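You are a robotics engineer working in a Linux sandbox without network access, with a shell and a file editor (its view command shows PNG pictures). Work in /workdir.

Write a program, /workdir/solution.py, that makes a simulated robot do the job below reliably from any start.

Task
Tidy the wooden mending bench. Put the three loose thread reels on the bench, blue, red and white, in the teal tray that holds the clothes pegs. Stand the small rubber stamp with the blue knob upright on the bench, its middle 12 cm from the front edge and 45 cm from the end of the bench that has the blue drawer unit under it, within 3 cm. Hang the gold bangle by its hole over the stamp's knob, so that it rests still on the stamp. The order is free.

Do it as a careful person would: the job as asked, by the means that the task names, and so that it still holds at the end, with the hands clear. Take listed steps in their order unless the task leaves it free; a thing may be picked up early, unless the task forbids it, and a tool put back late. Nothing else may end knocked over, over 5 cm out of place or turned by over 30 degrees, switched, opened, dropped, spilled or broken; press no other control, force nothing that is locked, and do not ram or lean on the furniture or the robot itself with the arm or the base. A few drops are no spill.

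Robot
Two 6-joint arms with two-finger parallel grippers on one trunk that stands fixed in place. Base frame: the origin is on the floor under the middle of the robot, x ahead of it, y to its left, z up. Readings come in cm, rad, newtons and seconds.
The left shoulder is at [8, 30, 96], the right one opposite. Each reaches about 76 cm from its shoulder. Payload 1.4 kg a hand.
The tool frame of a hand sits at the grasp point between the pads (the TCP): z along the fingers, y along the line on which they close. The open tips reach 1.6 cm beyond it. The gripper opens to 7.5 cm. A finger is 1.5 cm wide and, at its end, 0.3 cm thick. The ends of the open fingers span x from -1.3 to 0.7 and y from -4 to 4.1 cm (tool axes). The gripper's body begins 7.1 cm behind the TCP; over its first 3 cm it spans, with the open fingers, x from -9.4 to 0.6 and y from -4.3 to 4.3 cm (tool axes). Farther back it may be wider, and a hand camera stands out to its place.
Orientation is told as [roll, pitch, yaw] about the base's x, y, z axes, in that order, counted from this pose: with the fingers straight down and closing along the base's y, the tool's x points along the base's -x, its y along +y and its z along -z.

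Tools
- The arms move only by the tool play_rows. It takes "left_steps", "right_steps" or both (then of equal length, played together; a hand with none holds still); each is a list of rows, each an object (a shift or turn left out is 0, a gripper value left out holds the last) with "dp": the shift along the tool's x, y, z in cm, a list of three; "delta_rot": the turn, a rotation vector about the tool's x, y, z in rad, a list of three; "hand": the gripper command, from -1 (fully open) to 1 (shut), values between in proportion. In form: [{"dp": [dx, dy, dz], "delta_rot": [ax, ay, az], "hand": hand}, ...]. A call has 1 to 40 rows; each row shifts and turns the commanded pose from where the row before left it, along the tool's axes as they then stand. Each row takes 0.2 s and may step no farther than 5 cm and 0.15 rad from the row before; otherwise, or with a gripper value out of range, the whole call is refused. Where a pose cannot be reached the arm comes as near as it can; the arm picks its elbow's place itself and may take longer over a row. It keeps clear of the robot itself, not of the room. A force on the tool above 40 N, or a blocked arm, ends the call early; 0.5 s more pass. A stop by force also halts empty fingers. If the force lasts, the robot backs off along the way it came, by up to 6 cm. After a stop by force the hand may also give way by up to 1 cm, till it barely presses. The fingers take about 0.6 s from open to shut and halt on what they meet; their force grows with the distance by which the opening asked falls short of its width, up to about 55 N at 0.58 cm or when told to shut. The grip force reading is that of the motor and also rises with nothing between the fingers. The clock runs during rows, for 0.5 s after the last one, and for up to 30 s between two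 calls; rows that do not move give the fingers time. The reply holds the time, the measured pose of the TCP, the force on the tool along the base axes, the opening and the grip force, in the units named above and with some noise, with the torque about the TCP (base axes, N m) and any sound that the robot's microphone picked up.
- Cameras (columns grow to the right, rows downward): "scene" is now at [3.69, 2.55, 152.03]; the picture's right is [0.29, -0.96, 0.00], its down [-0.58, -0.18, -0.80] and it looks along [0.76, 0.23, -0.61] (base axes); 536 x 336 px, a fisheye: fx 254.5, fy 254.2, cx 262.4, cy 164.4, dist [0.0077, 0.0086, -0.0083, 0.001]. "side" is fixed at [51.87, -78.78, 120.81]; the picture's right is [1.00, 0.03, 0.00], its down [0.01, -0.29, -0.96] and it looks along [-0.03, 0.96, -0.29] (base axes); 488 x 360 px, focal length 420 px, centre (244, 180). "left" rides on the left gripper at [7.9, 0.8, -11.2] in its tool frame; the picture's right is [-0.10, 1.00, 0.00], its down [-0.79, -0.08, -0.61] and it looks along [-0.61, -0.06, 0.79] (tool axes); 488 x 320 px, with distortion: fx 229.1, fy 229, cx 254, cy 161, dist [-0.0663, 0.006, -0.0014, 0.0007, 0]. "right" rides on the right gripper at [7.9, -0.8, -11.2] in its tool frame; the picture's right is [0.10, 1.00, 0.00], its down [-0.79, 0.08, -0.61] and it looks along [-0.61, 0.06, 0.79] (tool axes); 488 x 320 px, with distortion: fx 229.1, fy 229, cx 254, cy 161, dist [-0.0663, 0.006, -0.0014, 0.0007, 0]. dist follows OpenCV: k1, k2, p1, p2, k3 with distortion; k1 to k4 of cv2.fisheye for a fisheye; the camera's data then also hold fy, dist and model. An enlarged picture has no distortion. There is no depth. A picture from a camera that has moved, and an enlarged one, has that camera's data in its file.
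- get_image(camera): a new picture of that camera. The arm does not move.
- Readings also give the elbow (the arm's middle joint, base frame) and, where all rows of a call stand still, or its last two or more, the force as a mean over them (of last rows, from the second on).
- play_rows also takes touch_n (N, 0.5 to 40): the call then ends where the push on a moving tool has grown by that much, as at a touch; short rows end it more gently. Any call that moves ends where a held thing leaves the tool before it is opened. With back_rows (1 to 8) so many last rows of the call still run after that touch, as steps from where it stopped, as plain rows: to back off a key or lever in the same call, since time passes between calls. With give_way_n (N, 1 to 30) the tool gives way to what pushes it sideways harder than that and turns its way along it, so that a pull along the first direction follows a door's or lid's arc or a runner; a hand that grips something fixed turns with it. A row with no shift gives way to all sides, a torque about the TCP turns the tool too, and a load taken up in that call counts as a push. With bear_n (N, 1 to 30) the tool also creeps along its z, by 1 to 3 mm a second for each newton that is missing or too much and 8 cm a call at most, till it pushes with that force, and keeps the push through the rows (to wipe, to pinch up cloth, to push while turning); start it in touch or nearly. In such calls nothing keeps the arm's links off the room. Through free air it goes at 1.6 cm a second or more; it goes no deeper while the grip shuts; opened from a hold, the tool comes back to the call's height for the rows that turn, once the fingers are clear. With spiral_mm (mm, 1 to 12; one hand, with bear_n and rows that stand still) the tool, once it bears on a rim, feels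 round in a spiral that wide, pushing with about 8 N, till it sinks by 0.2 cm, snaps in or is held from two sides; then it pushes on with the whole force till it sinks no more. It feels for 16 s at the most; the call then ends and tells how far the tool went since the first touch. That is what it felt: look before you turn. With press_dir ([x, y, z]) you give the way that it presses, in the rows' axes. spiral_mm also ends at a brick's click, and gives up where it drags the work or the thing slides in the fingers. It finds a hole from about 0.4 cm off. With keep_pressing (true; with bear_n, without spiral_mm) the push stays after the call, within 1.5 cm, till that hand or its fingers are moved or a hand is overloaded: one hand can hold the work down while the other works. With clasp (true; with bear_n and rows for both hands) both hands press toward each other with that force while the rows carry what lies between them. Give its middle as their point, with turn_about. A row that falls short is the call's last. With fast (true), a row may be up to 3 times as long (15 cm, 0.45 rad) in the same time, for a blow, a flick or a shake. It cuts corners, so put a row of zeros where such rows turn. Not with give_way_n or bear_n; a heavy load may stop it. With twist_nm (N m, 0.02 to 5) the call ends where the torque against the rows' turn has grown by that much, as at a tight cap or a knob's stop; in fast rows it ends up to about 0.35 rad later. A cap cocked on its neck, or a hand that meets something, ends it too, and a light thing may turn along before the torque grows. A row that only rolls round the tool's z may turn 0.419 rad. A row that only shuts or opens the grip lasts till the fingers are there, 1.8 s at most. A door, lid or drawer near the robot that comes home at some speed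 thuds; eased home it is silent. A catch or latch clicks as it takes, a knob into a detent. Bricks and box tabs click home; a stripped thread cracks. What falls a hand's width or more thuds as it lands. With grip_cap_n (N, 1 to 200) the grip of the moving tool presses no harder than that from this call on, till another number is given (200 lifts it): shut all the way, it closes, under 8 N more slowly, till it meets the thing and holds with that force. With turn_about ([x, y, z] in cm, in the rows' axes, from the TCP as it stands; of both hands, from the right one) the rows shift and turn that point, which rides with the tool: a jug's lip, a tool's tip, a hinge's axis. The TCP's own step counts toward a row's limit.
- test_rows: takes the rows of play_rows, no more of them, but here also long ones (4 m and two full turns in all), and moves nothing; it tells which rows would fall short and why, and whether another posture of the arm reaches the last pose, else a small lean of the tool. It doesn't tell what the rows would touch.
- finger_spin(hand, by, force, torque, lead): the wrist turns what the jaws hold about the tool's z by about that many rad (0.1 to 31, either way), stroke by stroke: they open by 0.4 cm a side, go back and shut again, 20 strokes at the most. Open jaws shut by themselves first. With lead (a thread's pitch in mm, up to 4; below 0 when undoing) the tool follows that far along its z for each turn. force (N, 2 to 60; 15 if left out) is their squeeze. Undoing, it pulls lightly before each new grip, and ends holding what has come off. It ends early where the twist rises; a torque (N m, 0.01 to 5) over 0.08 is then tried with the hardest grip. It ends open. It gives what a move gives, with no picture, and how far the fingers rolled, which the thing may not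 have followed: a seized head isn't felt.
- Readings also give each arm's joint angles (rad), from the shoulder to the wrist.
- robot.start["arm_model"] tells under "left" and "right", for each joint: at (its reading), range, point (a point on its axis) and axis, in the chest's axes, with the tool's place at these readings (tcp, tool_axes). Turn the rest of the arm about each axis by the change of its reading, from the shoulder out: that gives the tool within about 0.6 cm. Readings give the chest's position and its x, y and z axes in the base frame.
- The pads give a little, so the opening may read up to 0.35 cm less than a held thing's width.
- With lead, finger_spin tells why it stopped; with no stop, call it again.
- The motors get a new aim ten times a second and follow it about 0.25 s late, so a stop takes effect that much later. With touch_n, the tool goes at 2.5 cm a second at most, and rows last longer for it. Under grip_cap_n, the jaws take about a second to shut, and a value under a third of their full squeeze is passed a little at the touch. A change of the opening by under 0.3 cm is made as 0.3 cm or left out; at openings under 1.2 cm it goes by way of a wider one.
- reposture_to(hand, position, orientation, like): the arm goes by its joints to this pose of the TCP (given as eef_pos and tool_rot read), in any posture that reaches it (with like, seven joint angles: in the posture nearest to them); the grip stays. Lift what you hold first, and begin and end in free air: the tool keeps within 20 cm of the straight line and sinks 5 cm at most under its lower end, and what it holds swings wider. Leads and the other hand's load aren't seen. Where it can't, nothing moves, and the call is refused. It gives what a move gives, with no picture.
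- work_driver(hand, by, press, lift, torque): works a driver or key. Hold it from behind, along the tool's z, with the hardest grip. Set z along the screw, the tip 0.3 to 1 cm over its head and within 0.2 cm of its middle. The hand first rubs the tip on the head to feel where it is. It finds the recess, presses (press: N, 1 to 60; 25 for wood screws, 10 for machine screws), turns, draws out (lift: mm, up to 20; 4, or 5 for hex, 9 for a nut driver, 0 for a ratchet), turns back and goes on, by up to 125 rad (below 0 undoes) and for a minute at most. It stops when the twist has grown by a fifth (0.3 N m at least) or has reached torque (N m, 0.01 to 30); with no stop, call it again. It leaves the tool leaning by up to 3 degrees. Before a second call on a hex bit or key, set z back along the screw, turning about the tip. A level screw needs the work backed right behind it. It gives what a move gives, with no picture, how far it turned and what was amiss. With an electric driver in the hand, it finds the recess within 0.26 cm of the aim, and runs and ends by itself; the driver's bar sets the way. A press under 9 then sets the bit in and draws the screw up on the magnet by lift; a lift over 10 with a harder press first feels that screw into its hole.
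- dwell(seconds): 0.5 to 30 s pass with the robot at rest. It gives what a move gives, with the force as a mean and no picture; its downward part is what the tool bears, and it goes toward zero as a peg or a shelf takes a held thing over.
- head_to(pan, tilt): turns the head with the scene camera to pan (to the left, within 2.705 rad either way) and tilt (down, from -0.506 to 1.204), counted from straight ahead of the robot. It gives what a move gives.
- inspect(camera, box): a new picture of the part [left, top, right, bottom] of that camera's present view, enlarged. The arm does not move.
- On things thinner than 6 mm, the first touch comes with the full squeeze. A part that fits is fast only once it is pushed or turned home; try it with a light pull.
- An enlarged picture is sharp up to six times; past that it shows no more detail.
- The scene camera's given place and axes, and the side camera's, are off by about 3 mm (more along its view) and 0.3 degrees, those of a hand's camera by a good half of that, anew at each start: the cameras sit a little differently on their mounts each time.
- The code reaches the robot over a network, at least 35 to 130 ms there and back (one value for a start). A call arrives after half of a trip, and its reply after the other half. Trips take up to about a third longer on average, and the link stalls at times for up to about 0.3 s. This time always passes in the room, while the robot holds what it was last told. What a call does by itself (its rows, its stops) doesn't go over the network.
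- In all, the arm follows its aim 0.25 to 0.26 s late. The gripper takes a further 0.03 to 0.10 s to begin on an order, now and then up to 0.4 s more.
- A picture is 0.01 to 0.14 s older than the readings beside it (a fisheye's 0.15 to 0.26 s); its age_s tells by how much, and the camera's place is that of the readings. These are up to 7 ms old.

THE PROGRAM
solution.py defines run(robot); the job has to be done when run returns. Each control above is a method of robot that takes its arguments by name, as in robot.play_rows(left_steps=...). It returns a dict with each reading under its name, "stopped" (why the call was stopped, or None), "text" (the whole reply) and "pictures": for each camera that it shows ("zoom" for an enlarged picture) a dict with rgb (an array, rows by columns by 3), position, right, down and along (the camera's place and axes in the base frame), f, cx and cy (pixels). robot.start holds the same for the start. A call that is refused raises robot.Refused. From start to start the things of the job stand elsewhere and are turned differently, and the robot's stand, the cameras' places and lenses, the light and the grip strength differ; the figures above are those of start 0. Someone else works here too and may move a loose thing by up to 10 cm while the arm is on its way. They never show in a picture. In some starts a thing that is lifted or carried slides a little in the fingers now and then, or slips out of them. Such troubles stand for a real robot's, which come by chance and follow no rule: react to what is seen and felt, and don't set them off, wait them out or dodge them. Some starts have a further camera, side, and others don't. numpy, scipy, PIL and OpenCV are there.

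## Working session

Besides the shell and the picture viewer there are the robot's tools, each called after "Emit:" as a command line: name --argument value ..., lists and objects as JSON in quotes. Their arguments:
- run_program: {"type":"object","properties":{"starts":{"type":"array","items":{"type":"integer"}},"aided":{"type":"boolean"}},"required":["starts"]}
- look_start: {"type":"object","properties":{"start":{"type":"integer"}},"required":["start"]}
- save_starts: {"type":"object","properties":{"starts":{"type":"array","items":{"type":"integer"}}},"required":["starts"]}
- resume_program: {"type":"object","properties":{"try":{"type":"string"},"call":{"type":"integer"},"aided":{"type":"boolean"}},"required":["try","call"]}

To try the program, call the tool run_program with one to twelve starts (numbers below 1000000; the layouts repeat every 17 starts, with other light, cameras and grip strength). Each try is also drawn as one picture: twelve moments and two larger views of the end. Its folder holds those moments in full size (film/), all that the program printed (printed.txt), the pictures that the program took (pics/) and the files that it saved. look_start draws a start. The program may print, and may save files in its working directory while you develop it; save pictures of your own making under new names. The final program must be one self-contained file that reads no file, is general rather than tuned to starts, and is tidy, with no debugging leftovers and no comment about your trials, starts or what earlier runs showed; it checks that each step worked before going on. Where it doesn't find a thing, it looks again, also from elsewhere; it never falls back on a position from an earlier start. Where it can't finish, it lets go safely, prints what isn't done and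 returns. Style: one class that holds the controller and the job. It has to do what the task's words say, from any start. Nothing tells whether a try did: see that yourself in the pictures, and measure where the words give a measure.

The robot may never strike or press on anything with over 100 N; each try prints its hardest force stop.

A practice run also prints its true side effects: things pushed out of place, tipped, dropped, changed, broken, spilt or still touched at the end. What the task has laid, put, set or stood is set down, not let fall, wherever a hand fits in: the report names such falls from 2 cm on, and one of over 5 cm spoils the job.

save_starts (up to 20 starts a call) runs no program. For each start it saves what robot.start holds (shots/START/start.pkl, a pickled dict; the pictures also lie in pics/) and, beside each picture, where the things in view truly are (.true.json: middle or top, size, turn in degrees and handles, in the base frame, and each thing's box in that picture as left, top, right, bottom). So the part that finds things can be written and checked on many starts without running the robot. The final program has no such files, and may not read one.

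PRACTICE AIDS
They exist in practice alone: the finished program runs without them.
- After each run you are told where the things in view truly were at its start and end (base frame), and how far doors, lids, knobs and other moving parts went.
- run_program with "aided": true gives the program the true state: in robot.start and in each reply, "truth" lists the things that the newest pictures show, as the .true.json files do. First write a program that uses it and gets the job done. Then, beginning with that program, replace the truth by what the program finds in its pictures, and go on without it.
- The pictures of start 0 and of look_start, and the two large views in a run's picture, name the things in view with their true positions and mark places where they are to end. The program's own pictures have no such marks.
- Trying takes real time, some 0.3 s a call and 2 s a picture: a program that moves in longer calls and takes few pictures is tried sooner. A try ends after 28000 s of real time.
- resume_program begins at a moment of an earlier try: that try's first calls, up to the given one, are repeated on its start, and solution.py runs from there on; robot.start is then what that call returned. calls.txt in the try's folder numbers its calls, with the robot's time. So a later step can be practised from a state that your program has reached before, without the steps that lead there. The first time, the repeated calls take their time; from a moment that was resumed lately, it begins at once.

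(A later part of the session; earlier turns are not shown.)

Emit:
run_program --starts '[1,2,4,5,6,9]' --aided true

```text
start 1: the program ran to its end; ended at 118 s after 113 calls; force stops 0; side effects: none; picture: runs/008_start1/film.png
truly, at the start (base frame, cm): thread reel middle [39.6, -1.0, 88.0], turned -172.0 degrees; teal peg tray top [45.0, -27.0, 86.4], turned -90.0 degrees; thread reel middle [37.5, -13.4, 88.0], turned 126.0 degrees; thread reel middle [54.9, -15.6, 88.0], turned -178.0 degrees; self-inking stamp middle [56.4, 5.9, 89.8], turned -167.0 degrees; mending bench top [53.0, -33.0, 86.0], turned -180.0 degrees; bangle middle [46.7, 13.4, 86.5], turned 113.0 degrees; denim pocket middle [46.7, 26.7, 86.1], its own corners [[54.1, 34.0, 86.1], [40.4, 34.4, 86.1], [39.6, 19.7, 86.1], [53.4, 19.3, 86.1]], 100% lying open; peg jaw middle [41.1, -31.8, 86.9], turned to -0.0 degrees (shut 0.0, open 20.0); clothes peg middle [42.1, -31.5, 86.9], turned -90.0 degrees; peg jaw middle [41.1, -22.8, 86.9], turned to -0.0 degrees (shut 0.0, open 20.0); clothes peg middle [42.1, -22.5, 86.9], turned -90.0 degrees; peg jaw middle [44.6, -31.8, 86.9], turned to -0.0 degrees (shut 0.0, open 20.0); peg tray middle [45.0, -27.0, 88.0], turned -90.0 degrees; clothes peg middle [45.6, -31.5, 86.9], turned -90.0 degrees; peg jaw middle [44.6, -22.8, 86.9], turned to -0.0 degrees (shut 0.0, open 20.0)
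truly, at the end (base frame, cm): thread reel middle [44.6, -29.6, 89.4], turned 149.0 degrees; teal peg tray top [45.0, -27.0, 86.4], turned -90.0 degrees; thread reel middle [48.5, -20.4, 89.4], turned 112.0 degrees; thread reel middle [41.8, -20.4, 89.4], turned 175.0 degrees; self-inking stamp middle [44.3, 0.7, 89.8], turned -179.0 degrees; mending bench top [53.0, -33.0, 86.0], turned -180.0 degrees; bangle middle [45.3, 1.4, 88.4], turned 97.0 degrees; soap end middle [44.0, -43.0, 86.5], turned -150.0 degrees; soap end middle [44.0, -49.0, 86.5], turned -90.0 degrees; peg jaw middle [41.1, -31.8, 86.9], turned to -0.0 degrees (shut 0.0, open 20.0); clothes peg middle [42.1, -31.5, 86.9], turned -90.0 degrees; peg jaw middle [44.6, -31.8, 86.9], turned to -0.0 degrees (shut 0.0, open 20.0); clothes peg middle [45.6, -31.5, 86.9], turned -90.0 degrees; soap end middle [50.0, -43.0, 86.5], turned -180.0 degrees; soap end middle [50.0, -49.0, 86.5], turned -120.0 degrees; denim pocket middle [46.7, 26.7, 86.1], its own corners [[54.1, 34.0, 86.1], [40.4, 34.4, 86.1], [39.6, 19.7, 86.1], [53.4, 19.3, 86.1]], 100% lying open
truly, parts that move: peg jaw turns from 0 (shut) to 20 (open) degrees: -0 at the start, -0 to -0 on the way, -0 at the end; peg jaw turns from 0 (shut) to 20 (open) degrees: -0 at the start, -0 to -0 on the way, -0 at the end; peg jaw turns from 0 (shut) to 20 (open) degrees: -0 at the start, -0 to -0 on the way, -0 at the end; peg jaw turns from 0 (shut) to 20 (open) degrees: -0 at the start, -0 to -0 on the way, -0 at the end; peg jaw turns from 0 (shut) to 20 (open) degrees: -0 at the start, -0 to -0 on the way, -0 at the end; peg jaw turns from 0 (shut) to 20 (open) degrees: -0 at the start, -0 to -0 on the way, -0 at the end; peg jaw turns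 from 0 (shut) to 20 (open) degrees: -0 at the start, -0 to -0 on the way, -0 at the end; peg jaw turns from 0 (shut) to 20 (open) degrees: -0 at the start, -0 to -0 on the way, -0 at the end
rr [ 0.16 -0.12  1.01] [-0.014 -0.014 -0.001]  F [1.9, -1.7, 9.3] w 3.0 18.2 
  grip 5.5 -> 5.48 0.0 None [45.16, -0.14, 92.2]
  up l [ 45.    0.  100.7] err [ 0.05  0.07 -0.17] [-0.003  0.003 -0.001]  F [-5.3, 4.4, -3.4] w 5.48 0.1 
   l [ 25.  42. 105.] err [-0.29  0.09 -0.15] [0.007 0.001 0.003]  F [-1.3, -2.5, -2.7] w 5.48 0.1 
[(' reel', [44.6, -29.6, 89.4], 0), (' reel', [48.5, -20.4, 89.4], 0), (' reel', [41.8, -20.4, 89.4], 0), ('stamp', [44.3, 0.6, 89.8], 0), ('angle', [46.7, 13.4, 86.5], 0)]
RING [46.7 13.4 86.5] 0.52 [47.27655096 16.91869173 88.56083292]
   l [ 35.  28. 103.] err [-0.16  0.05  0.24] [-0.008 -0.004  0.003]  F [-1.4, 1.1, -0.6] w 5.48 0.0 
  over l [45.  18.9 98.2] err [-0.23  0.17  0.01] [ 0.004 -0.     0.009]  F [0.5, 0.5, 0.3] w 3.23 0.1 
  hover l [45.8 18.2 93.7] err [0.01 0.16 0.43] [ 0.001 -0.009  0.   ]  F [0.7, -0.1, 2.1] w 3.1 0.0 
  at l [47.3 16.9 89.2] err [0.11 0.05 0.69] [-0.002 -0.01  -0.003]  F [-0.2, 0.7, 2.0] w 3.1 0.1 
  at l [47.3 16.9 89.2] err [ 0.07  0.   -0.01] [-0.001 -0.008 -0.003]  F [3.0, -0.5, 2.1] w 3.1 0.1 
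  touch l [47.3 16.9 87.5] err [0.11 0.03 0.89] [-0.002 -0.01  -0.003]  F [-2.2, 1.0, 3.1] w 3.1 0.1 
  touch l [47.3 16.9 87.5] err [0.12 0.05 0.84] [-0.003 -0.013 -0.004]  F [1.7, 0.3, 9.8] w 3.07 0.1 
  grip 0 -> 0.86 21.6 None [47.69, 16.99, 88.1]
  lift l [47.7 17.  98.1] err [-0.05  0.09 -0.67] [0.007 0.017 0.001]  F [-2.5, 1.0, -4.3] w 0.82 42.6 
  lift l [47.7 17.  98.1] err [0.1  0.03 0.2 ] [0.005 0.01  0.001]  F [-1.7, 0.0, -2.6] w 0.82 41.4 
  carry l [46.3  3.8 97.7] err [-0.08  0.07  0.14] [ 0.001 -0.003  0.002]  F [-8.1, 4.6, -4.2] w 0.82 42.0 
  down l [46.3  3.8 93.7] err [-0.06  0.1   0.49] [ 0.001 -0.002  0.002]  F [-0.1, 0.2, 0.9] w 0.82 42.2 
  down l [46.3  3.8 93.7] err [ 0.07 -0.    0.13] [-0.    -0.005  0.002]  F [-0.3, -0.2, 1.2] w 0.82 42.3 
  touch l [46.3  3.8 90.4] err [ 0.18 -0.03  0.74] [-0.004 -0.011  0.004]  F [0.1, -0.1, 1.9] w 0.82 41.3 
  touch l [46.3  3.8 90.4] err [ 0.39 -0.33  0.38] [-0.018 -0.025 -0.001]  F [3.7, -1.0, 3.6] w 0.82 42.1 
  grip 1.8 -> 1.82 0.0 None [46.68, 3.41, 90.82]
  up l [47.6  4.6 99.5] err [-0.16  0.06  0.22] [ 0.003 -0.007  0.006]  F [-9.7, 3.7, -5.1] w 1.82 0.1 
   l [ 25.  42. 105.] err [-0.04 -0.17 -0.03] [-0.005 -0.001 -0.   ]  F [2.1, -0.1, 0.5] w 1.82 0.1 
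[(' reel', [44.6, -29.6, 89.4], 0), (' reel', [48.5, -20.4, 89.4], 0), (' reel', [41.8, -20.4, 89.4], 0), ('stamp', [44.3, 0.7, 89.8], 0), ('angle', [45.3, 1.4, 88.4], 35)]

start 2: the program ran to its end; ended at 116 s after 121 calls; force stops 0; side effects: none; picture: runs/008_start2/film.png
truly, at the start (base frame, cm): thread reel middle [40.9, -13.4, 88.0], turned 114.0 degrees; teal peg tray top [45.0, -27.0, 86.4], turned -90.0 degrees; thread reel middle [40.0, -0.2, 88.0], turned 150.0 degrees; thread reel middle [58.3, -11.4, 88.0], turned 59.0 degrees; self-inking stamp middle [54.7, -2.0, 89.8], turned -57.0 degrees; mending bench top [53.0, -33.0, 86.0], turned -180.0 degrees; bangle middle [54.6, 9.9, 86.5], turned 95.0 degrees; denim pocket middle [46.7, 26.7, 86.1], its own corners [[54.1, 34.0, 86.1], [40.4, 34.4, 86.1], [39.6, 19.7, 86.1], [53.4, 19.3, 86.1]], 100% lying open; peg jaw middle [41.1, -31.8, 86.9], turned to -0.0 degrees (shut 0.0, open 20.0); clothes peg middle [42.1, -31.5, 86.9], turned -90.0 degrees; peg jaw middle [41.1, -22.8, 86.9], turned to -0.0 degrees (shut 0.0, open 20.0); clothes peg middle [42.1, -22.5, 86.9], turned -90.0 degrees; peg jaw middle [44.6, -31.8, 86.9], turned to -0.0 degrees (shut 0.0, open 20.0); peg tray middle [45.0, -27.0, 88.0], turned -90.0 degrees; clothes peg middle [45.6, -31.5, 86.9], turned -90.0 degrees; peg jaw middle [44.6, -22.8, 86.9], turned to -0.0 degrees (shut 0.0, open 20.0)
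truly, at the end (base frame, cm): thread reel middle [48.9, -20.7, 89.4], turned 97.0 degrees; teal peg tray top [45.0, -27.4, 86.4], turned -89.0 degrees; thread reel middle [45.1, -29.4, 89.4], turned 112.0 degrees; thread reel middle [41.2, -20.7, 89.4], turned 53.0 degrees; self-inking stamp middle [45.2, 0.3, 89.8], turned -62.0 degrees; mending bench top [53.0, -33.0, 86.0], turned -180.0 degrees; bangle middle [45.0, 0.1, 88.9], turned 76.0 degrees; soap end middle [44.0, -43.0, 86.5], turned -150.0 degrees; soap end middle [44.0, -49.0, 86.5], turned -90.0 degrees; peg jaw middle [41.2, -32.2, 86.9], turned to -0.0 degrees (shut 0.0, open 20.0); clothes peg middle [42.2, -31.9, 86.9], turned -89.0 degrees; peg jaw middle [44.7, -32.2, 86.9], turned to -0.0 degrees (shut 0.0, open 20.0); clothes peg middle [45.7, -31.9, 86.9], turned -89.0 degrees; soap end middle [50.0, -43.0, 86.5], turned -180.0 degrees; soap end middle [50.0, -49.0, 86.5], turned -120.0 degrees; peg tray middle [45.0, -27.4, 88.0], turned -89.0 degrees
truly, parts that move: peg jaw turns from 0 (shut) to 20 (open) degrees: -0 at the start, -0 to -0 on the way, -0 at the end; peg jaw turns from 0 (shut) to 20 (open) degrees: -0 at the start, -0 to -0 on the way, -0 at the end; peg jaw turns from 0 (shut) to 20 (open) degrees: -0 at the start, -0 to -0 on the way, -0 at the end; peg jaw turns from 0 (shut) to 20 (open) degrees: -0 at the start, -0 to -0 on the way, -0 at the end; peg jaw turns from 0 (shut) to 20 (open) degrees: -0 at the start, -0 to -0 on the way, -0 at the end; peg jaw turns from 0 (shut) to 20 (open) degrees: -0 at the start, -0 to -0 on the way, -0 at the end; peg jaw turns from 0 (shut) to 20 (open) degrees: -0 at the start, -0 to -0 on the way, -0 at the end; peg jaw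 turns from 0 (shut) to 20 (open) degrees: -0 at the start, -0 to -0 on the way, -0 at the end
22 13.41582885 88.56083292]
   l [ 35.  28. 103.] err [-0.11 -0.02  0.13] [-0.004 -0.003 -0.005]  F [-1.4, 1.7, -0.4] w 5.46 0.0 
  over l [53.  15.4 98.2] err [-0.16  0.31  0.2 ] [ 0.004 -0.002  0.015]  F [-8.8, 1.7, -2.7] w 2.96 0.1 
  hover l [53.7 14.7 93.7] err [0.08 0.32 0.66] [ 0.003 -0.011  0.006]  F [0.8, -0.5, 3.0] w 2.96 0.0 
  hover l [53.7 14.7 93.7] err [ 0.   -0.07 -0.13] [ 0.001 -0.01   0.   ]  F [5.5, -0.5, 3.1] w 2.96 0.0 
  at l [55.2 13.4 89.2] err [-0.18  0.18  0.39] [-0.     0.001 -0.004]  F [-5.5, 2.1, 0.0] w 2.96 0.1 
  at l [55.2 13.4 89.2] err [-0.    0.   -0.09] [-0.     0.001 -0.004]  F [-0.9, 0.6, 0.8] w 2.96 0.0 
  touch l [55.2 13.4 87.5] err [0.08 0.   0.71] [-0.004 -0.009 -0.005]  F [1.3, 0.9, 1.6] w 2.96 0.1 
  touch l [55.2 13.4 87.5] err [0.12 0.06 0.21] [-0.004 -0.013 -0.002]  F [5.3, -0.9, 3.5] w 2.96 0.1 
  grip 0 -> 0.93 28.2 None [55.34, 13.49, 87.53]
  lift l [55.3 13.5 97.5] err [-0.09  0.2  -0.94] [0.005 0.016 0.   ]  F [-9.4, 2.6, -3.9] w 0.93 28.5 
  lift l [55.3 13.5 97.5] err [ 0.1  -0.06  1.05] [-0.001 -0.004 -0.002]  F [-12.1, 2.8, -6.0] w 0.93 28.7 
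  lift l [55.3 13.5 97.5] err [-0.1   0.03 -0.67] [ 0.004  0.012 -0.002]  F [6.7, -0.5, 1.4] w 0.93 28.9 
  carry l [46.8  3.6 97.1] err [-0.08 -0.02 -0.64] [ 0.009  0.015 -0.004]  F [9.7, -4.7, 2.8] w 0.93 29.4 
  carry l [46.8  3.6 97.1] err [-0.25  0.02 -0.45] [ 0.013  0.021 -0.004]  F [5.3, -2.0, -0.8] w 0.93 28.8 
  carry l [46.8  3.6 97.1] err [ 0.16 -0.05  0.74] [ 0.004  0.006 -0.003]  F [-4.4, 1.3, -2.2] w 0.93 28.8 
  down l [46.8  3.6 93.1] err [-0.04  0.05 -0.36] [ 0.006  0.009 -0.003]  F [3.7, -2.5, 2.4] w 0.93 28.8 
  down l [46.8  3.6 93.1] err [-0.13  0.06 -0.36] [ 0.008  0.012 -0.002]  F [-0.7, 0.6, -2.4] w 0.93 29.1 
  down l [46.8  3.6 93.1] err [-0.07 -0.05 -0.04] [ 0.007  0.011 -0.004]  F [-5.6, 2.6, -2.4] w 0.93 28.8 
  touch l [46.8  3.6 89.8] err [ 0.05 -0.03  0.56] [-0.003 -0.009 -0.002]  F [-0.1, 0.1, 2.1] w 0.93 28.8 
  touch l [46.8  3.6 89.8] err [0.04 0.01 0.16] [-0.004 -0.011 -0.002]  F [-2.7, 0.9, 1.7] w 0.93 28.0 
  grip 1.8 -> 1.83 0.1 None [46.92, 3.6, 89.96]
  up l [47.8  4.8 98.7] err [-0.1   0.05 -0.4 ] [0.003 0.005 0.006]  F [-4.6, 1.3, -3.4] w 1.83 0.1 
   l [ 25.  42. 105.] err [ 0.05  0.05 -0.56] [-0.008  0.009  0.003]  F [0.9, -1.2, -2.4] w 1.83 0.1 
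[(' reel', [48.9, -20.7, 89.4], 0), (' reel', [45.1, -29.4, 89.4], 0), (' reel', [41.2, -20.7, 89.4], 0), ('stamp', [45.2, 0.3, 89.8], 0), ('angle', [45.0, 0.1, 88.9], 0)]

start 4: the program ran to its end; ended at 109 s after 115 calls; force stops 0; side effects: none; picture: runs/008_start4/film.png
truly, at the start (base frame, cm): thread reel middle [37.8, -3.7, 88.0], turned -78.0 degrees; teal peg tray top [45.0, -22.0, 86.4], turned -90.0 degrees; thread reel middle [37.2, 14.4, 88.0], turned 70.0 degrees; thread reel middle [46.3, -7.4, 88.0], turned -125.0 degrees; self-inking stamp middle [54.2, 4.0, 89.8], turned -127.0 degrees; mending bench top [53.0, -28.0, 86.0], turned -180.0 degrees; bangle middle [53.5, 17.9, 86.5], turned -55.0 degrees; denim pocket middle [46.7, 31.7, 86.1], its own corners [[54.1, 39.0, 86.1], [40.4, 39.4, 86.1], [39.6, 24.7, 86.1], [53.4, 24.3, 86.1]], 100% lying open; peg jaw middle [41.1, -26.8, 86.9], turned to -0.0 degrees (shut 0.0, open 20.0); clothes peg middle [42.1, -26.5, 86.9], turned -90.0 degrees; peg jaw middle [44.6, -26.8, 86.9], turned to -0.0 degrees (shut 0.0, open 20.0); clothes peg middle [45.6, -26.5, 86.9], turned -90.0 degrees; peg jaw middle [41.1, -17.8, 86.9], turned to -0.0 degrees (shut 0.0, open 20.0); peg tray middle [45.0, -22.0, 88.0], turned -90.0 degrees; clothes peg middle [42.1, -17.5, 86.9], turned -90.0 degrees; peg jaw middle [48.1, -26.8, 86.9], turned to -0.0 degrees (shut 0.0, open 20.0)
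truly, at the end (base frame, cm): thread reel middle [49.0, -15.7, 89.4], turned -95.0 degrees; teal peg tray top [45.0, -22.0, 86.4], turned -90.0 degrees; thread reel middle [42.0, -15.5, 89.4], turned 42.0 degrees; thread reel middle [45.0, -24.8, 89.4], turned -150.0 degrees; self-inking stamp middle [45.1, 5.0, 89.8], turned -132.0 degrees; mending bench top [53.0, -28.0, 86.0], turned -180.0 degrees; bangle middle [45.3, 6.3, 88.4], turned -94.0 degrees; soap end middle [44.0, -44.0, 86.5], turned -90.0 degrees; soap end middle [44.0, -38.0, 86.5], turned -150.0 degrees; peg jaw middle [41.1, -26.8, 86.9], turned to -0.0 degrees (shut 0.0, open 20.0); denim pocket middle [46.7, 31.7, 86.1], its own corners [[54.1, 39.0, 86.1], [40.4, 39.4, 86.1], [39.6, 24.7, 86.1], [53.4, 24.3, 86.1]], 100% lying open; clothes peg middle [42.1, -26.5, 86.9], turned -90.0 degrees; soap end middle [50.0, -44.0, 86.5], turned -120.0 degrees; soap end middle [50.0, -38.0, 86.5], turned -180.0 degrees; peg jaw middle [44.8, -26.8, 86.9], turned to -0.0 degrees (shut 0.0, open 20.0); clothes peg middle [45.8, -26.5, 86.9], turned -90.0 degrees
truly, parts that move: peg jaw turns from 0 (shut) to 20 (open) degrees: -0 at the start, -0 to -0 on the way, -0 at the end; peg jaw turns from 0 (shut) to 20 (open) degrees: -0 at the start, -0 to -0 on the way, -0 at the end; peg jaw turns from 0 (shut) to 20 (open) degrees: -0 at the start, -0 to -0 on the way, -0 at the end; peg jaw turns from 0 (shut) to 20 (open) degrees: -0 at the start, -0 to -0 on the way, -0 at the end; peg jaw turns from 0 (shut) to 20 (open) degrees: -0 at the start, -0 to -0 on the way, -0 at the end; peg jaw turns from 0 (shut) to 20 (open) degrees: -0 at the start, -0 to -0 on the way, -0 at the end; peg jaw turns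 from 0 (shut) to 20 (open) degrees: -0 at the start, -0 to -0 on the way, -0 at the end; sewing machine crank turns from 0 (shut) to 360 (open) degrees: -0 at the start, -0 to -0 on the way, -0 at the end
 0.0 None [45.25, 4.97, 91.68]
  up l [ 45.    5.  100.7] err [ 0.15  0.08 -0.73] [0.011 0.009 0.006]  F [-0.1, 0.5, -1.9] w 5.52 0.0 
   l [ 25.  42. 105.] err [-0.06  0.08 -0.11] [ 0.01  -0.005  0.005]  F [-0.7, -2.8, -2.3] w 5.52 0.0 
[(' reel', [49.0, -15.7, 89.4], 0), (' reel', [42.0, -15.5, 89.4], 0), (' reel', [45.0, -24.8, 89.4], 0), ('stamp', [45.1, 5.1, 89.8], 0), ('angle', [53.5, 17.9, 86.5], 0)]
RING [53.5 17.9 86.5] 0.52 [53.58762173 21.46453713 88.56083292]
   l [ 35.  28. 103.] err [-0.24  0.16  0.28] [-0.     0.001  0.002]  F [-3.4, 2.2, -0.2] w 5.52 0.1 
  over l [51.1 23.1 98.2] err [-0.11 -0.12  0.16] [ 0.006 -0.     0.005]  F [-9.8, 0.5, -4.5] w 3.22 0.1 
  hover l [51.9 22.6 93.7] err [0.22 0.2  0.62] [ 0.005 -0.009 -0.   ]  F [1.1, -0.2, 3.7] w 2.92 0.1 
  hover l [51.9 22.6 93.7] err [-0.06  0.01 -0.26] [ 0.005 -0.003 -0.002]  F [2.1, 0.8, 2.1] w 2.92 0.0 
  at l [53.6 21.5 89.2] err [0.15 0.24 0.64] [ 0.001 -0.009 -0.004]  F [-4.7, 1.9, 0.5] w 2.92 0.0 
  at l [53.6 21.5 89.2] err [ 0.09 -0.02  0.03] [ 0.001 -0.011 -0.006]  F [0.7, 0.8, 2.2] w 2.92 0.0 
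  touch l [53.6 21.5 87.5] err [ 0.14 -0.    0.64] [ 0.001 -0.007 -0.005]  F [1.3, 1.1, 3.0] w 2.92 0.0 
  touch l [53.6 21.5 87.5] err [0.14 0.04 0.41] [-0.003 -0.01  -0.001]  F [4.2, 0.7, 6.8] w 2.9 0.1 
  grip 0 -> 0.92 21.6 None [53.94, 21.54, 87.7]
  lift l [53.9 21.5 97.7] err [ 0.04  0.06 -1.04] [0.002 0.02  0.002]  F [-7.0, 0.9, -4.8] w 0.87 34.3 
  lift l [53.9 21.5 97.7] err [0.09 0.02 0.52] [0.003 0.011 0.002]  F [-2.7, 0.6, -3.0] w 0.87 34.0 
  carry l [46.7  8.4 97.3] err [-0.04  0.2  -0.68] [0.007 0.017 0.004]  F [5.2, -1.9, 0.9] w 0.87 34.3 
  carry l [46.7  8.4 97.3] err [-0.    0.1  -0.12] [0.007 0.015 0.004]  F [-3.5, 1.8, -3.1] w 0.87 34.2 
  down l [46.7  8.4 93.3] err [-0.03  0.2  -0.04] [0.003 0.006 0.005]  F [2.0, 0.4, 2.3] w 0.87 34.6 
  touch l [46.7  8.4 90. ] err [0.05 0.09 0.62] [-0.004 -0.009  0.004]  F [0.4, 0.4, 2.5] w 0.87 33.2 
  touch l [46.7  8.4 90. ] err [ 0.27 -0.11  0.3 ] [-0.008 -0.019  0.005]  F [0.5, -0.2, 3.7] w 0.85 33.3 
  grip 1.8 -> 1.77 0.1 None [46.79, 8.41, 90.08]
  up l [47.6  9.7 98.8] err [-0.09 -0.05 -0.65] [0.009 0.01  0.008]  F [-1.7, -0.9, -2.4] w 1.77 0.1 
   l [ 25.  42. 105.] err [ 0.23 -0.31 -0.35] [-0.01   0.004 -0.001]  F [0.9, -1.3, -4.2] w 1.77 0.0 
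[(' reel', [49.0, -15.7, 89.4], 0), (' reel', [42.0, -15.5, 89.4], 0), (' reel', [45.0, -24.8, 89.4], 0), ('stamp', [45.1, 5.0, 89.8], 0), ('angle', [45.3, 6.3, 88.4], 34)]

start 5: the program ran to its end; ended at 128 s after 114 calls; force stops 0; side effects: stamp tipped; picture: runs/008_start5/film.png
truly, at the start (base frame, cm): thread reel middle [39.3, -16.8, 88.0], turned -90.0 degrees; teal peg tray top [50.0, -22.0, 86.4], turned -90.0 degrees; thread reel middle [46.9, 13.4, 88.0], turned 160.0 degrees; thread reel middle [47.6, -0.3, 88.0], turned -173.0 degrees; self-inking stamp middle [57.3, 1.6, 89.8], turned -131.0 degrees; mending bench top [58.0, -28.0, 86.0], turned -180.0 degrees; bangle middle [61.2, 13.0, 86.5], turned -121.0 degrees; denim pocket middle [51.7, 31.7, 86.1], its own corners [[59.1, 39.0, 86.1], [45.4, 39.4, 86.1], [44.6, 24.7, 86.1], [58.4, 24.3, 86.1]], 100% lying open; peg jaw middle [46.1, -26.8, 86.9], turned to -0.0 degrees (shut 0.0, open 20.0); clothes peg middle [47.1, -26.5, 86.9], turned -90.0 degrees; peg jaw middle [49.6, -26.8, 86.9], turned to -0.0 degrees (shut 0.0, open 20.0); peg jaw middle [46.1, -17.8, 86.9], turned to -0.0 degrees (shut 0.0, open 20.0); clothes peg middle [50.6, -26.5, 86.9], turned -90.0 degrees; clothes peg middle [47.1, -17.5, 86.9], turned -90.0 degrees; peg tray middle [50.0, -22.0, 88.0], turned -90.0 degrees; peg jaw middle [49.6, -17.8, 86.9], turned to -0.0 degrees (shut 0.0, open 20.0)
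truly, at the end (base frame, cm): thread reel middle [53.7, -15.7, 89.4], turned -94.0 degrees; teal peg tray top [50.0, -22.0, 86.4], turned -90.0 degrees; thread reel middle [46.2, -16.0, 89.4], turned 131.0 degrees; thread reel middle [50.0, -24.6, 89.4], turned 161.0 degrees; self-inking stamp middle [52.4, -1.2, 87.5], turned -119.0 degrees; mending bench top [58.0, -28.0, 86.0], turned -180.0 degrees; bangle middle [49.2, 5.5, 87.9], turned -132.0 degrees; soap end middle [49.0, -44.0, 86.5], turned -90.0 degrees; soap end middle [49.0, -38.0, 86.5], turned -150.0 degrees; denim pocket middle [51.7, 31.7, 86.1], its own corners [[59.1, 39.0, 86.1], [45.4, 39.4, 86.1], [44.6, 24.7, 86.1], [58.4, 24.3, 86.1]], 100% lying open; peg jaw middle [46.1, -26.8, 86.9], turned to -0.0 degrees (shut 0.0, open 20.0); clothes peg middle [47.1, -26.5, 86.9], turned -90.0 degrees; soap end middle [55.0, -44.0, 86.5], turned -120.0 degrees; peg jaw middle [49.6, -26.8, 86.9], turned to -0.0 degrees (shut 0.0, open 20.0); soap end middle [55.0, -38.0, 86.5], turned -180.0 degrees; clothes peg middle [50.6, -26.5, 86.9], turned -90.0 degrees
truly, parts that move: peg jaw turns from 0 (shut) to 20 (open) degrees: -0 at the start, -0 to -0 on the way, -0 at the end; peg jaw turns from 0 (shut) to 20 (open) degrees: -0 at the start, -0 to -0 on the way, -0 at the end; peg jaw turns from 0 (shut) to 20 (open) degrees: -0 at the start, -0 to -0 on the way, -0 at the end; peg jaw turns from 0 (shut) to 20 (open) degrees: -0 at the start, -0 to -0 on the way, -0 at the end; peg jaw turns from 0 (shut) to 20 (open) degrees: -0 at the start, -0 to -0 on the way, -0 at the end; peg jaw turns from 0 (shut) to 20 (open) degrees: -0 at the start, -0 to -0 on the way, -0 at the end; peg jaw turns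 from 0 (shut) to 20 (open) degrees: -0 at the start, -0 to -0 on the way, -0 at the end; sewing machine crank turns from 0 (shut) to 360 (open) degrees: -0 at the start, -0 to -0 on the way, -0 at the end
40887047 16.56579099 88.52858627]
   l [ 35.  28. 103.] err [-0.19  0.2   0.27] [-0.003 -0.008  0.002]  F [-1.7, 2.0, 0.7] w 5.47 0.0 
  over l [58.9 18.3 98.1] err [0.02 0.36 0.68] [-0.001 -0.012  0.013]  F [-9.8, 1.6, -3.4] w 2.99 0.0 
  hover l [59.8 17.7 93.6] err [0.04 0.28 0.94] [-0.002 -0.018  0.004]  F [-4.4, 0.5, 0.6] w 2.99 0.0 
  hover l [59.8 17.7 93.6] err [-0.04 -0.09 -0.01] [-0.002 -0.016  0.002]  F [0.5, 0.7, 2.1] w 2.99 0.1 
  at l [61.4 16.6 89.1] err [-0.13  0.21  0.4 ] [-0.005  0.     0.001]  F [-14.9, 2.1, -2.1] w 2.99 0.1 
  at l [61.4 16.6 89.1] err [-0.02 -0.01  0.08] [-0.005  0.    -0.001]  F [-5.6, 1.4, -0.4] w 2.99 0.1 
  touch l [61.4 16.6 87.4] err [0.15 0.06 0.79] [-0.007 -0.01   0.001]  F [2.0, 0.2, 2.5] w 2.99 0.0 
  touch l [61.4 16.6 87.4] err [0.14 0.05 0.12] [-0.008 -0.013  0.001]  F [2.0, -0.3, 2.9] w 2.99 0.0 
  grip 0 -> 0.87 24.0 None [61.67, 16.65, 87.36]
  lift l [61.7 16.6 97.4] err [-0.48  0.25 -1.8 ] [0.002 0.023 0.007]  F [-2.1, 0.7, -0.7] w 0.87 23.9 
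  lift l [61.7 16.6 97.4] err [-0.21  0.14 -1.67] [-0.001  0.01   0.005]  F [3.4, -1.1, -1.4] w 0.87 23.8 
  lift l [61.7 16.6 97.4] err [-0.31  0.11 -1.88] [0.001 0.017 0.005]  F [0.4, -0.5, -1.7] w 0.87 23.9 
  carry l [51.   8.5 97. ] err [-0.23  0.83 -3.97] [-0.008 -0.031  0.017]  F [3.0, 0.4, 0.7] w 0.85 23.2 
  carry l [51.   8.5 97. ] err [-0.95 -0.16 -0.48] [ 0.    -0.001  0.003]  F [0.7, 0.8, -0.1] w 0.85 23.3 
  carry l [51.   8.5 97. ] err [ 0.08 -0.25  0.24] [-0.003 -0.009  0.003]  F [-11.7, 2.7, -4.0] w 0.85 23.0 
  down l [51.   8.5 93. ] err [-0.46  0.16 -3.6 ] [-0.007 -0.028  0.006]  F [3.3, -2.1, 3.2] w 0.85 23.2 
  down l [51.   8.5 93. ] err [-0.66  0.32 -1.52] [0.006 0.007 0.005]  F [-1.1, 0.6, -3.4] w 0.85 23.0 
  down l [51.   8.5 93. ] err [0.07 0.06 0.9 ] [ 0.002 -0.011  0.005]  F [-7.1, 2.6, -2.4] w 0.85 23.2 
  touch l [51.   8.5 89.7] err [ 0.5  -0.13 -2.22] [-0.026 -0.074  0.004]  F [2.1, -0.5, 5.0] w 0.83 23.0 
  touch l [51.   8.5 89.7] err [-0.49  0.16 -2.1 ] [-0.013 -0.037  0.003]  F [5.6, -0.8, 0.0] w 0.83 22.4 
  grip 1.8 -> 1.84 0.0 None [50.33, 8.8, 87.4]
  up l [51.1 10.1 96.1] err [-1.05  0.35 -5.23] [0.008 0.008 0.005]  F [0.4, -1.6, -2.6] w 1.84 0.2 
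   l [ 25.  42. 105.] err [-0.83  0.19 -5.03] [-0.01  -0.006 -0.002]  F [-1.2, -2.7, -4.0] w 1.84 0.1 
[(' reel', [53.7, -15.7, 89.4], 0), (' reel', [46.2, -16.0, 89.4], 0), (' reel', [50.0, -24.6, 89.4], 0), ('stamp', [52.4, -1.2, 87.5], 88), ('angle', [49.2, 5.5, 87.9], 27)]

start 6: the program ran to its end; ended at 121 s after 112 calls; force stops 1, the hardest at 177 N; side effects: none; picture: runs/008_start6/film.png
truly, at the start (base frame, cm): thread reel middle [46.4, -1.4, 88.0], turned 73.0 degrees; teal peg tray top [50.0, -17.0, 86.4], turned -90.0 degrees; thread reel middle [39.4, 13.8, 88.0], turned -87.0 degrees; thread reel middle [58.1, -3.8, 88.0], turned -100.0 degrees; self-inking stamp middle [58.7, 12.0, 89.8], turned 179.0 degrees; mending bench top [58.0, -23.0, 86.0], turned -180.0 degrees; bangle middle [50.6, 21.5, 86.5], turned 120.0 degrees; denim pocket middle [51.7, 36.7, 86.1], its own corners [[59.1, 44.0, 86.1], [45.4, 44.4, 86.1], [44.6, 29.7, 86.1], [58.4, 29.3, 86.1]], 100% lying open; peg jaw middle [46.1, -21.8, 86.9], turned to -0.0 degrees (shut 0.0, open 20.0); clothes peg middle [47.1, -21.5, 86.9], turned -90.0 degrees; soap end middle [49.0, -33.0, 86.5], turned -150.0 degrees; peg jaw middle [49.6, -21.8, 86.9], turned to -0.0 degrees (shut 0.0, open 20.0); clothes peg middle [50.6, -21.5, 86.9], turned -90.0 degrees; peg jaw middle [46.1, -12.8, 86.9], turned to -0.0 degrees (shut 0.0, open 20.0); peg tray middle [50.0, -17.0, 88.0], turned -90.0 degrees; clothes peg middle [47.1, -12.5, 86.9], turned -90.0 degrees
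truly, at the end (base frame, cm): thread reel middle [50.1, 1.7, 88.0], turned 70.0 degrees; teal peg tray top [50.0, -17.0, 86.4], turned -90.0 degrees; thread reel middle [42.2, 18.0, 88.0], turned -92.0 degrees; thread reel middle [46.6, -11.7, 89.4], turned -99.0 degrees; self-inking stamp middle [50.0, 10.5, 89.8], turned 173.0 degrees; mending bench top [58.0, -23.0, 86.0], turned -180.0 degrees; bangle middle [50.3, 10.9, 88.9], turned 105.0 degrees; soap end middle [49.0, -39.0, 86.5], turned -90.0 degrees; soap end middle [49.0, -33.0, 86.5], turned -150.0 degrees; denim pocket middle [51.7, 36.7, 86.1], its own corners [[59.1, 44.0, 86.1], [45.4, 44.4, 86.1], [44.6, 29.7, 86.1], [58.4, 29.3, 86.1]], 100% lying open; peg jaw middle [46.1, -21.8, 86.9], turned to -0.0 degrees (shut 0.0, open 20.0); soap end middle [55.0, -39.0, 86.5], turned -120.0 degrees; clothes peg middle [47.1, -21.5, 86.9], turned -90.0 degrees; soap end middle [55.0, -33.0, 86.5], turned -180.0 degrees; peg jaw middle [49.6, -21.8, 86.9], turned to -0.0 degrees (shut 0.0, open 20.0); clothes peg middle [50.6, -21.5, 86.9], turned -90.0 degrees
truly, parts that move: peg jaw turns from 0 (shut) to 20 (open) degrees: -0 at the start, -0 to -0 on the way, -0 at the end; peg jaw turns from 0 (shut) to 20 (open) degrees: -0 at the start, -0 to -0 on the way, -0 at the end; peg jaw turns from 0 (shut) to 20 (open) degrees: -0 at the start, -0 to -0 on the way, -0 at the end; peg jaw turns from 0 (shut) to 20 (open) degrees: -0 at the start, -0 to -0 on the way, -0 at the end; peg jaw turns from 0 (shut) to 20 (open) degrees: -0 at the start, -0 to -0 on the way, -0 at the end; peg jaw turns from 0 (shut) to 20 (open) degrees: -0 at the start, -0 to -0 on the way, -0 at the end; peg jaw turns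 from 0 (shut) to 20 (open) degrees: -0 at the start, -0 to -0 on the way, -0 at the end; peg jaw turns from 0 (shut) to 20 (open) degrees: -0 at the start, -0 to -0 on the way, -0 at the end
, -1.2, -3.4] w 3.38 0.1 ['stops so far: 1, the hardest at 177 N']
  hover l [48.7 26.1 93.7] err [0.24 0.47 0.48] [ 0.009 -0.009  0.002]  F [1.0, -0.1, 2.7] w 2.98 0.0 ['stops so far: 1, the hardest at 177 N']
  at l [50.5 25.1 89.2] err [0.28 0.49 0.51] [ 0.008 -0.009  0.003]  F [-4.7, 1.0, 1.1] w 2.98 0.1 ['stops so far: 1, the hardest at 177 N']
  at l [50.5 25.1 89.2] err [-0.04  0.07 -0.14] [ 0.009 -0.003  0.002]  F [1.6, 0.7, 2.8] w 2.98 0.0 ['stops so far: 1, the hardest at 177 N']
  touch l [50.5 25.1 87.5] err [0.24 0.25 0.52] [ 0.008 -0.007  0.005]  F [0.0, -0.3, 1.4] w 2.98 0.1 ['stops so far: 1, the hardest at 177 N']
  touch l [50.5 25.1 87.5] err [0.18 0.17 0.09] [ 0.008 -0.009  0.003]  F [1.5, 0.7, 4.6] w 2.98 0.0 ['stops so far: 1, the hardest at 177 N']
  grip 0 -> 0.84 29.8 None [50.75, 25.25, 87.41]
  lift l [50.8 25.2 97.4] err [-0.15  0.16 -1.22] [0.012 0.024 0.006]  F [-0.9, -1.9, -2.7] w 0.84 29.9 ['stops so far: 1, the hardest at 177 N']
  lift l [50.8 25.2 97.4] err [0.17 0.15 0.42] [0.011 0.014 0.004]  F [-1.1, 0.2, -2.9] w 0.84 30.0 ['stops so far: 1, the hardest at 177 N']
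  carry l [51.  14.1 97. ] err [-0.24  0.65 -0.12] [0.014 0.006 0.004]  F [-4.4, 0.7, -0.8] w 0.84 29.6 ['stops so far: 1, the hardest at 177 N']
  carry l [51.  14.1 97. ] err [ 0.19  0.02 -0.02] [ 0.013 -0.     0.004]  F [-8.1, 1.0, -3.5] w 0.84 30.2 ['stops so far: 1, the hardest at 177 N']
  down l [51.  14.1 93. ] err [0.1  0.29 0.3 ] [ 0.012 -0.003  0.007]  F [3.0, -1.5, 1.0] w 0.84 30.6 ['stops so far: 1, the hardest at 177 N']
  down l [51.  14.1 93. ] err [-0.07  0.16 -0.17] [ 0.013 -0.     0.004]  F [-4.0, 1.3, 0.5] w 0.84 29.3 ['stops so far: 1, the hardest at 177 N']
  touch l [51.  14.1 89.7] err [0.19 0.25 0.25] [ 0.013 -0.001  0.007]  F [-1.3, 0.2, 1.3] w 0.84 29.7 ['stops so far: 1, the hardest at 177 N']
  touch l [51.  14.1 89.7] err [0.26 0.08 0.14] [ 0.009 -0.01   0.005]  F [6.1, -2.2, 3.4] w 0.84 30.2 ['stops so far: 1, the hardest at 177 N']
  grip 1.8 -> 1.83 0.2 None [51.29, 14.21, 89.81]
  up l [51.9 15.6 98.5] err [ 0.17  0.23 -0.56] [0.014 0.002 0.009]  F [-3.8, -0.1, -3.4] w 1.83 0.0 ['stops so far: 1, the hardest at 177 N']
   l [ 25.  42. 105.] err [ 0.08  0.03 -0.37] [0.003 0.009 0.004]  F [-1.5, -3.0, -4.7] w 1.83 0.0 ['stops so far: 1, the hardest at 177 N']
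[(' reel', [50.1, 1.7, 88.0], 0), (' reel', [42.2, 18.0, 88.0], 0), (' reel', [46.6, -11.7, 89.4], 0), ('stamp', [50.0, 10.5, 89.8], 0), ('angle', [50.3, 10.9, 88.9], 1)]

start 9: the program ran to its end; ended at 114 s after 115 calls; force stops 0; side effects: none; picture: runs/008_start9/film.png
truly, at the start (base frame, cm): thread reel middle [50.8, -3.1, 88.0], turned 23.0 degrees; teal peg tray top [50.0, -22.0, 86.4], turned -90.0 degrees; thread reel middle [41.5, 0.1, 88.0], turned -61.0 degrees; thread reel middle [59.2, -10.5, 88.0], turned 4.0 degrees; self-inking stamp middle [60.3, 11.5, 89.8], turned -59.0 degrees; mending bench top [58.0, -28.0, 86.0], turned -180.0 degrees; bangle middle [49.2, 15.8, 86.5], turned 152.0 degrees; denim pocket middle [51.7, 31.7, 86.1], its own corners [[59.1, 39.0, 86.1], [45.4, 39.4, 86.1], [44.6, 24.7, 86.1], [58.4, 24.3, 86.1]], 100% lying open; peg jaw middle [46.1, -26.8, 86.9], turned to -0.0 degrees (shut 0.0, open 20.0); clothes peg middle [47.1, -26.5, 86.9], turned -90.0 degrees; peg jaw middle [49.6, -26.8, 86.9], turned to -0.0 degrees (shut 0.0, open 20.0); peg jaw middle [46.1, -17.8, 86.9], turned to -0.0 degrees (shut 0.0, open 20.0); soap end middle [49.0, -38.0, 86.5], turned -150.0 degrees; clothes peg middle [50.6, -26.5, 86.9], turned -90.0 degrees; clothes peg middle [47.1, -17.5, 86.9], turned -90.0 degrees; peg tray middle [50.0, -22.0, 88.0], turned -90.0 degrees
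truly, at the end (base frame, cm): thread reel middle [50.2, -24.7, 89.4], turned -3.0 degrees; teal peg tray top [50.0, -22.0, 86.4], turned -90.0 degrees; thread reel middle [53.9, -15.8, 89.4], turned -91.0 degrees; thread reel middle [46.5, -16.0, 89.4], turned 0.0 degrees; self-inking stamp middle [49.7, 5.5, 89.8], turned -71.0 degrees; mending bench top [58.0, -28.0, 86.0], turned -180.0 degrees; bangle middle [49.2, 6.6, 87.8], turned 138.0 degrees; soap end middle [49.0, -44.0, 86.5], turned -90.0 degrees; soap end middle [49.0, -38.0, 86.5], turned -150.0 degrees; peg jaw middle [46.1, -26.8, 86.9], turned to -0.0 degrees (shut 0.0, open 20.0); clothes peg middle [47.1, -26.5, 86.9], turned -90.0 degrees; denim pocket middle [51.7, 31.7, 86.1], its own corners [[59.1, 39.0, 86.1], [45.4, 39.4, 86.1], [44.6, 24.7, 86.1], [58.4, 24.3, 86.1]], 100% lying open; soap end middle [55.0, -44.0, 86.5], turned -120.0 degrees; peg jaw middle [49.7, -26.8, 86.9], turned to -0.0 degrees (shut 0.0, open 20.0); soap end middle [55.0, -38.0, 86.5], turned -180.0 degrees; clothes peg middle [50.7, -26.5, 86.9], turned -90.0 degrees
truly, parts that move: peg jaw turns from 0 (shut) to 20 (open) degrees: -0 at the start, -0 to -0 on the way, -0 at the end; peg jaw turns from 0 (shut) to 20 (open) degrees: -0 at the start, -0 to -0 on the way, -0 at the end; peg jaw turns from 0 (shut) to 20 (open) degrees: -0 at the start, -0 to -0 on the way, -0 at the end; peg jaw turns from 0 (shut) to 20 (open) degrees: -0 at the start, -0 to -0 on the way, -0 at the end; peg jaw turns from 0 (shut) to 20 (open) degrees: -0 at the start, -0 to -0 on the way, -0 at the end; peg jaw turns from 0 (shut) to 20 (open) degrees: -0 at the start, -0 to -0 on the way, -0 at the end; peg jaw turns from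 0 (shut) to 20 (open) degrees: -0 at the start, -0 to -0 on the way, -0 at the end; peg jaw turns from 0 (shut) to 20 (open) degrees: -0 at the start, -0 to -0 on the way, -0 at the end
.0 None [50.18, 4.91, 91.59]
  up l [ 50.    5.  100.7] err [-0.02  0.14 -0.75] [0.005 0.009 0.004]  F [-1.2, 0.3, -2.9] w 5.49 0.0 
   l [ 25.  42. 105.] err [-0.16 -0.12 -0.14] [0.005 0.001 0.002]  F [0.2, -2.0, -2.3] w 5.49 0.1 
[(' reel', [50.2, -24.7, 89.4], 0), (' reel', [53.9, -15.8, 89.4], 0), (' reel', [46.5, -16.0, 89.4], 0), ('stamp', [49.7, 5.5, 89.8], 0), ('angle', [49.2, 15.8, 86.5], 0)]
RING [49.2 15.8 86.5] 0.52 [49.5301402  19.35029716 88.56083292]
   l [ 35.  28. 103.] err [-0.21  0.1   0.25] [-0.004 -0.003  0.003]  F [-2.7, 1.0, -1.6] w 5.49 0.0 
  over l [47.1 21.2 98.2] err [-0.36  0.39  0.15] [0.007 0.    0.009]  F [-1.9, 0.1, 0.2] w 3.39 0.1 
  hover l [47.9 20.6 93.7] err [0.   0.22 0.59] [ 0.001 -0.014  0.005]  F [0.3, 0.9, 2.5] w 2.99 0.0 
  hover l [47.9 20.6 93.7] err [-0.01 -0.03 -0.01] [-0.001 -0.014  0.002]  F [-0.6, 1.0, 1.4] w 2.99 0.0 
  at l [49.5 19.4 89.2] err [0.06 0.16 0.59] [-0.005 -0.013  0.   ]  F [-0.8, 0.7, 2.7] w 2.99 0.1 
  at l [49.5 19.4 89.2] err [ 0.03 -0.03  0.07] [-0.006 -0.013  0.001]  F [-0.4, 1.8, 1.9] w 2.99 0.1 
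  touch l [49.5 19.4 87.5] err [0.07 0.04 0.74] [-0.005 -0.013  0.002]  F [0.3, 0.1, 2.7] w 2.98 0.1 
  touch l [49.5 19.4 87.5] err [ 0.08 -0.    0.71] [-0.005 -0.013  0.002]  F [0.9, 0.5, 6.5] w 2.98 0.0 
  grip 0 -> 0.91 25.6 None [49.87, 19.38, 87.99]
  lift l [49.9 19.4 98. ] err [-0.18  0.08 -0.77] [0.005 0.017 0.004]  F [-3.0, 1.0, -3.1] w 0.9 25.6 
  lift l [49.9 19.4 98. ] err [0.   0.04 0.35] [0.002 0.007 0.004]  F [-4.6, -0.6, -3.5] w 0.9 25.5 
  carry l [51.1  8.9 97.6] err [-0.16  0.2   0.01] [ 0.002 -0.006  0.002]  F [-8.1, 4.4, -3.4] w 0.9 25.5 
  down l [51.1  8.9 93.6] err [-0.04  0.13  0.3 ] [ 0.003 -0.004  0.002]  F [6.2, -1.1, 2.4] w 0.9 24.6 
  down l [51.1  8.9 93.6] err [-0.01  0.04  0.19] [ 0.001 -0.007 -0.   ]  F [0.6, 0.6, 1.4] w 0.89 25.6 
  touch l [51.1  8.9 90.3] err [0.05 0.1  0.68] [ 0.001 -0.007  0.002]  F [0.8, -0.5, 1.8] w 0.89 25.9 
  touch l [51.1  8.9 90.3] err [ 0.21 -0.02  0.29] [-0.004 -0.018 -0.   ]  F [0.3, 0.3, 2.5] w 0.88 23.9 
  grip 1.8 -> 1.78 0.2 None [51.22, 8.84, 90.49]
  up l [51.9 10.1 99.2] err [-0.18 -0.01  0.28] [ 0.006 -0.012  0.003]  F [-6.1, 1.2, -1.9] w 1.78 0.0 
   l [ 25.  42. 105.] err [ 0.13 -0.03 -0.18] [-0.004 -0.007 -0.   ]  F [0.4, -1.8, -2.0] w 1.78 0.1 
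[(' reel', [50.2, -24.7, 89.4], 0), (' reel', [53.9, -15.8, 89.4], 0), (' reel', [46.5, -16.0, 89.4], 0), ('stamp', [49.7, 5.5, 89.8], 0), ('angle', [49.2, 6.6, 87.8], 25)]
```

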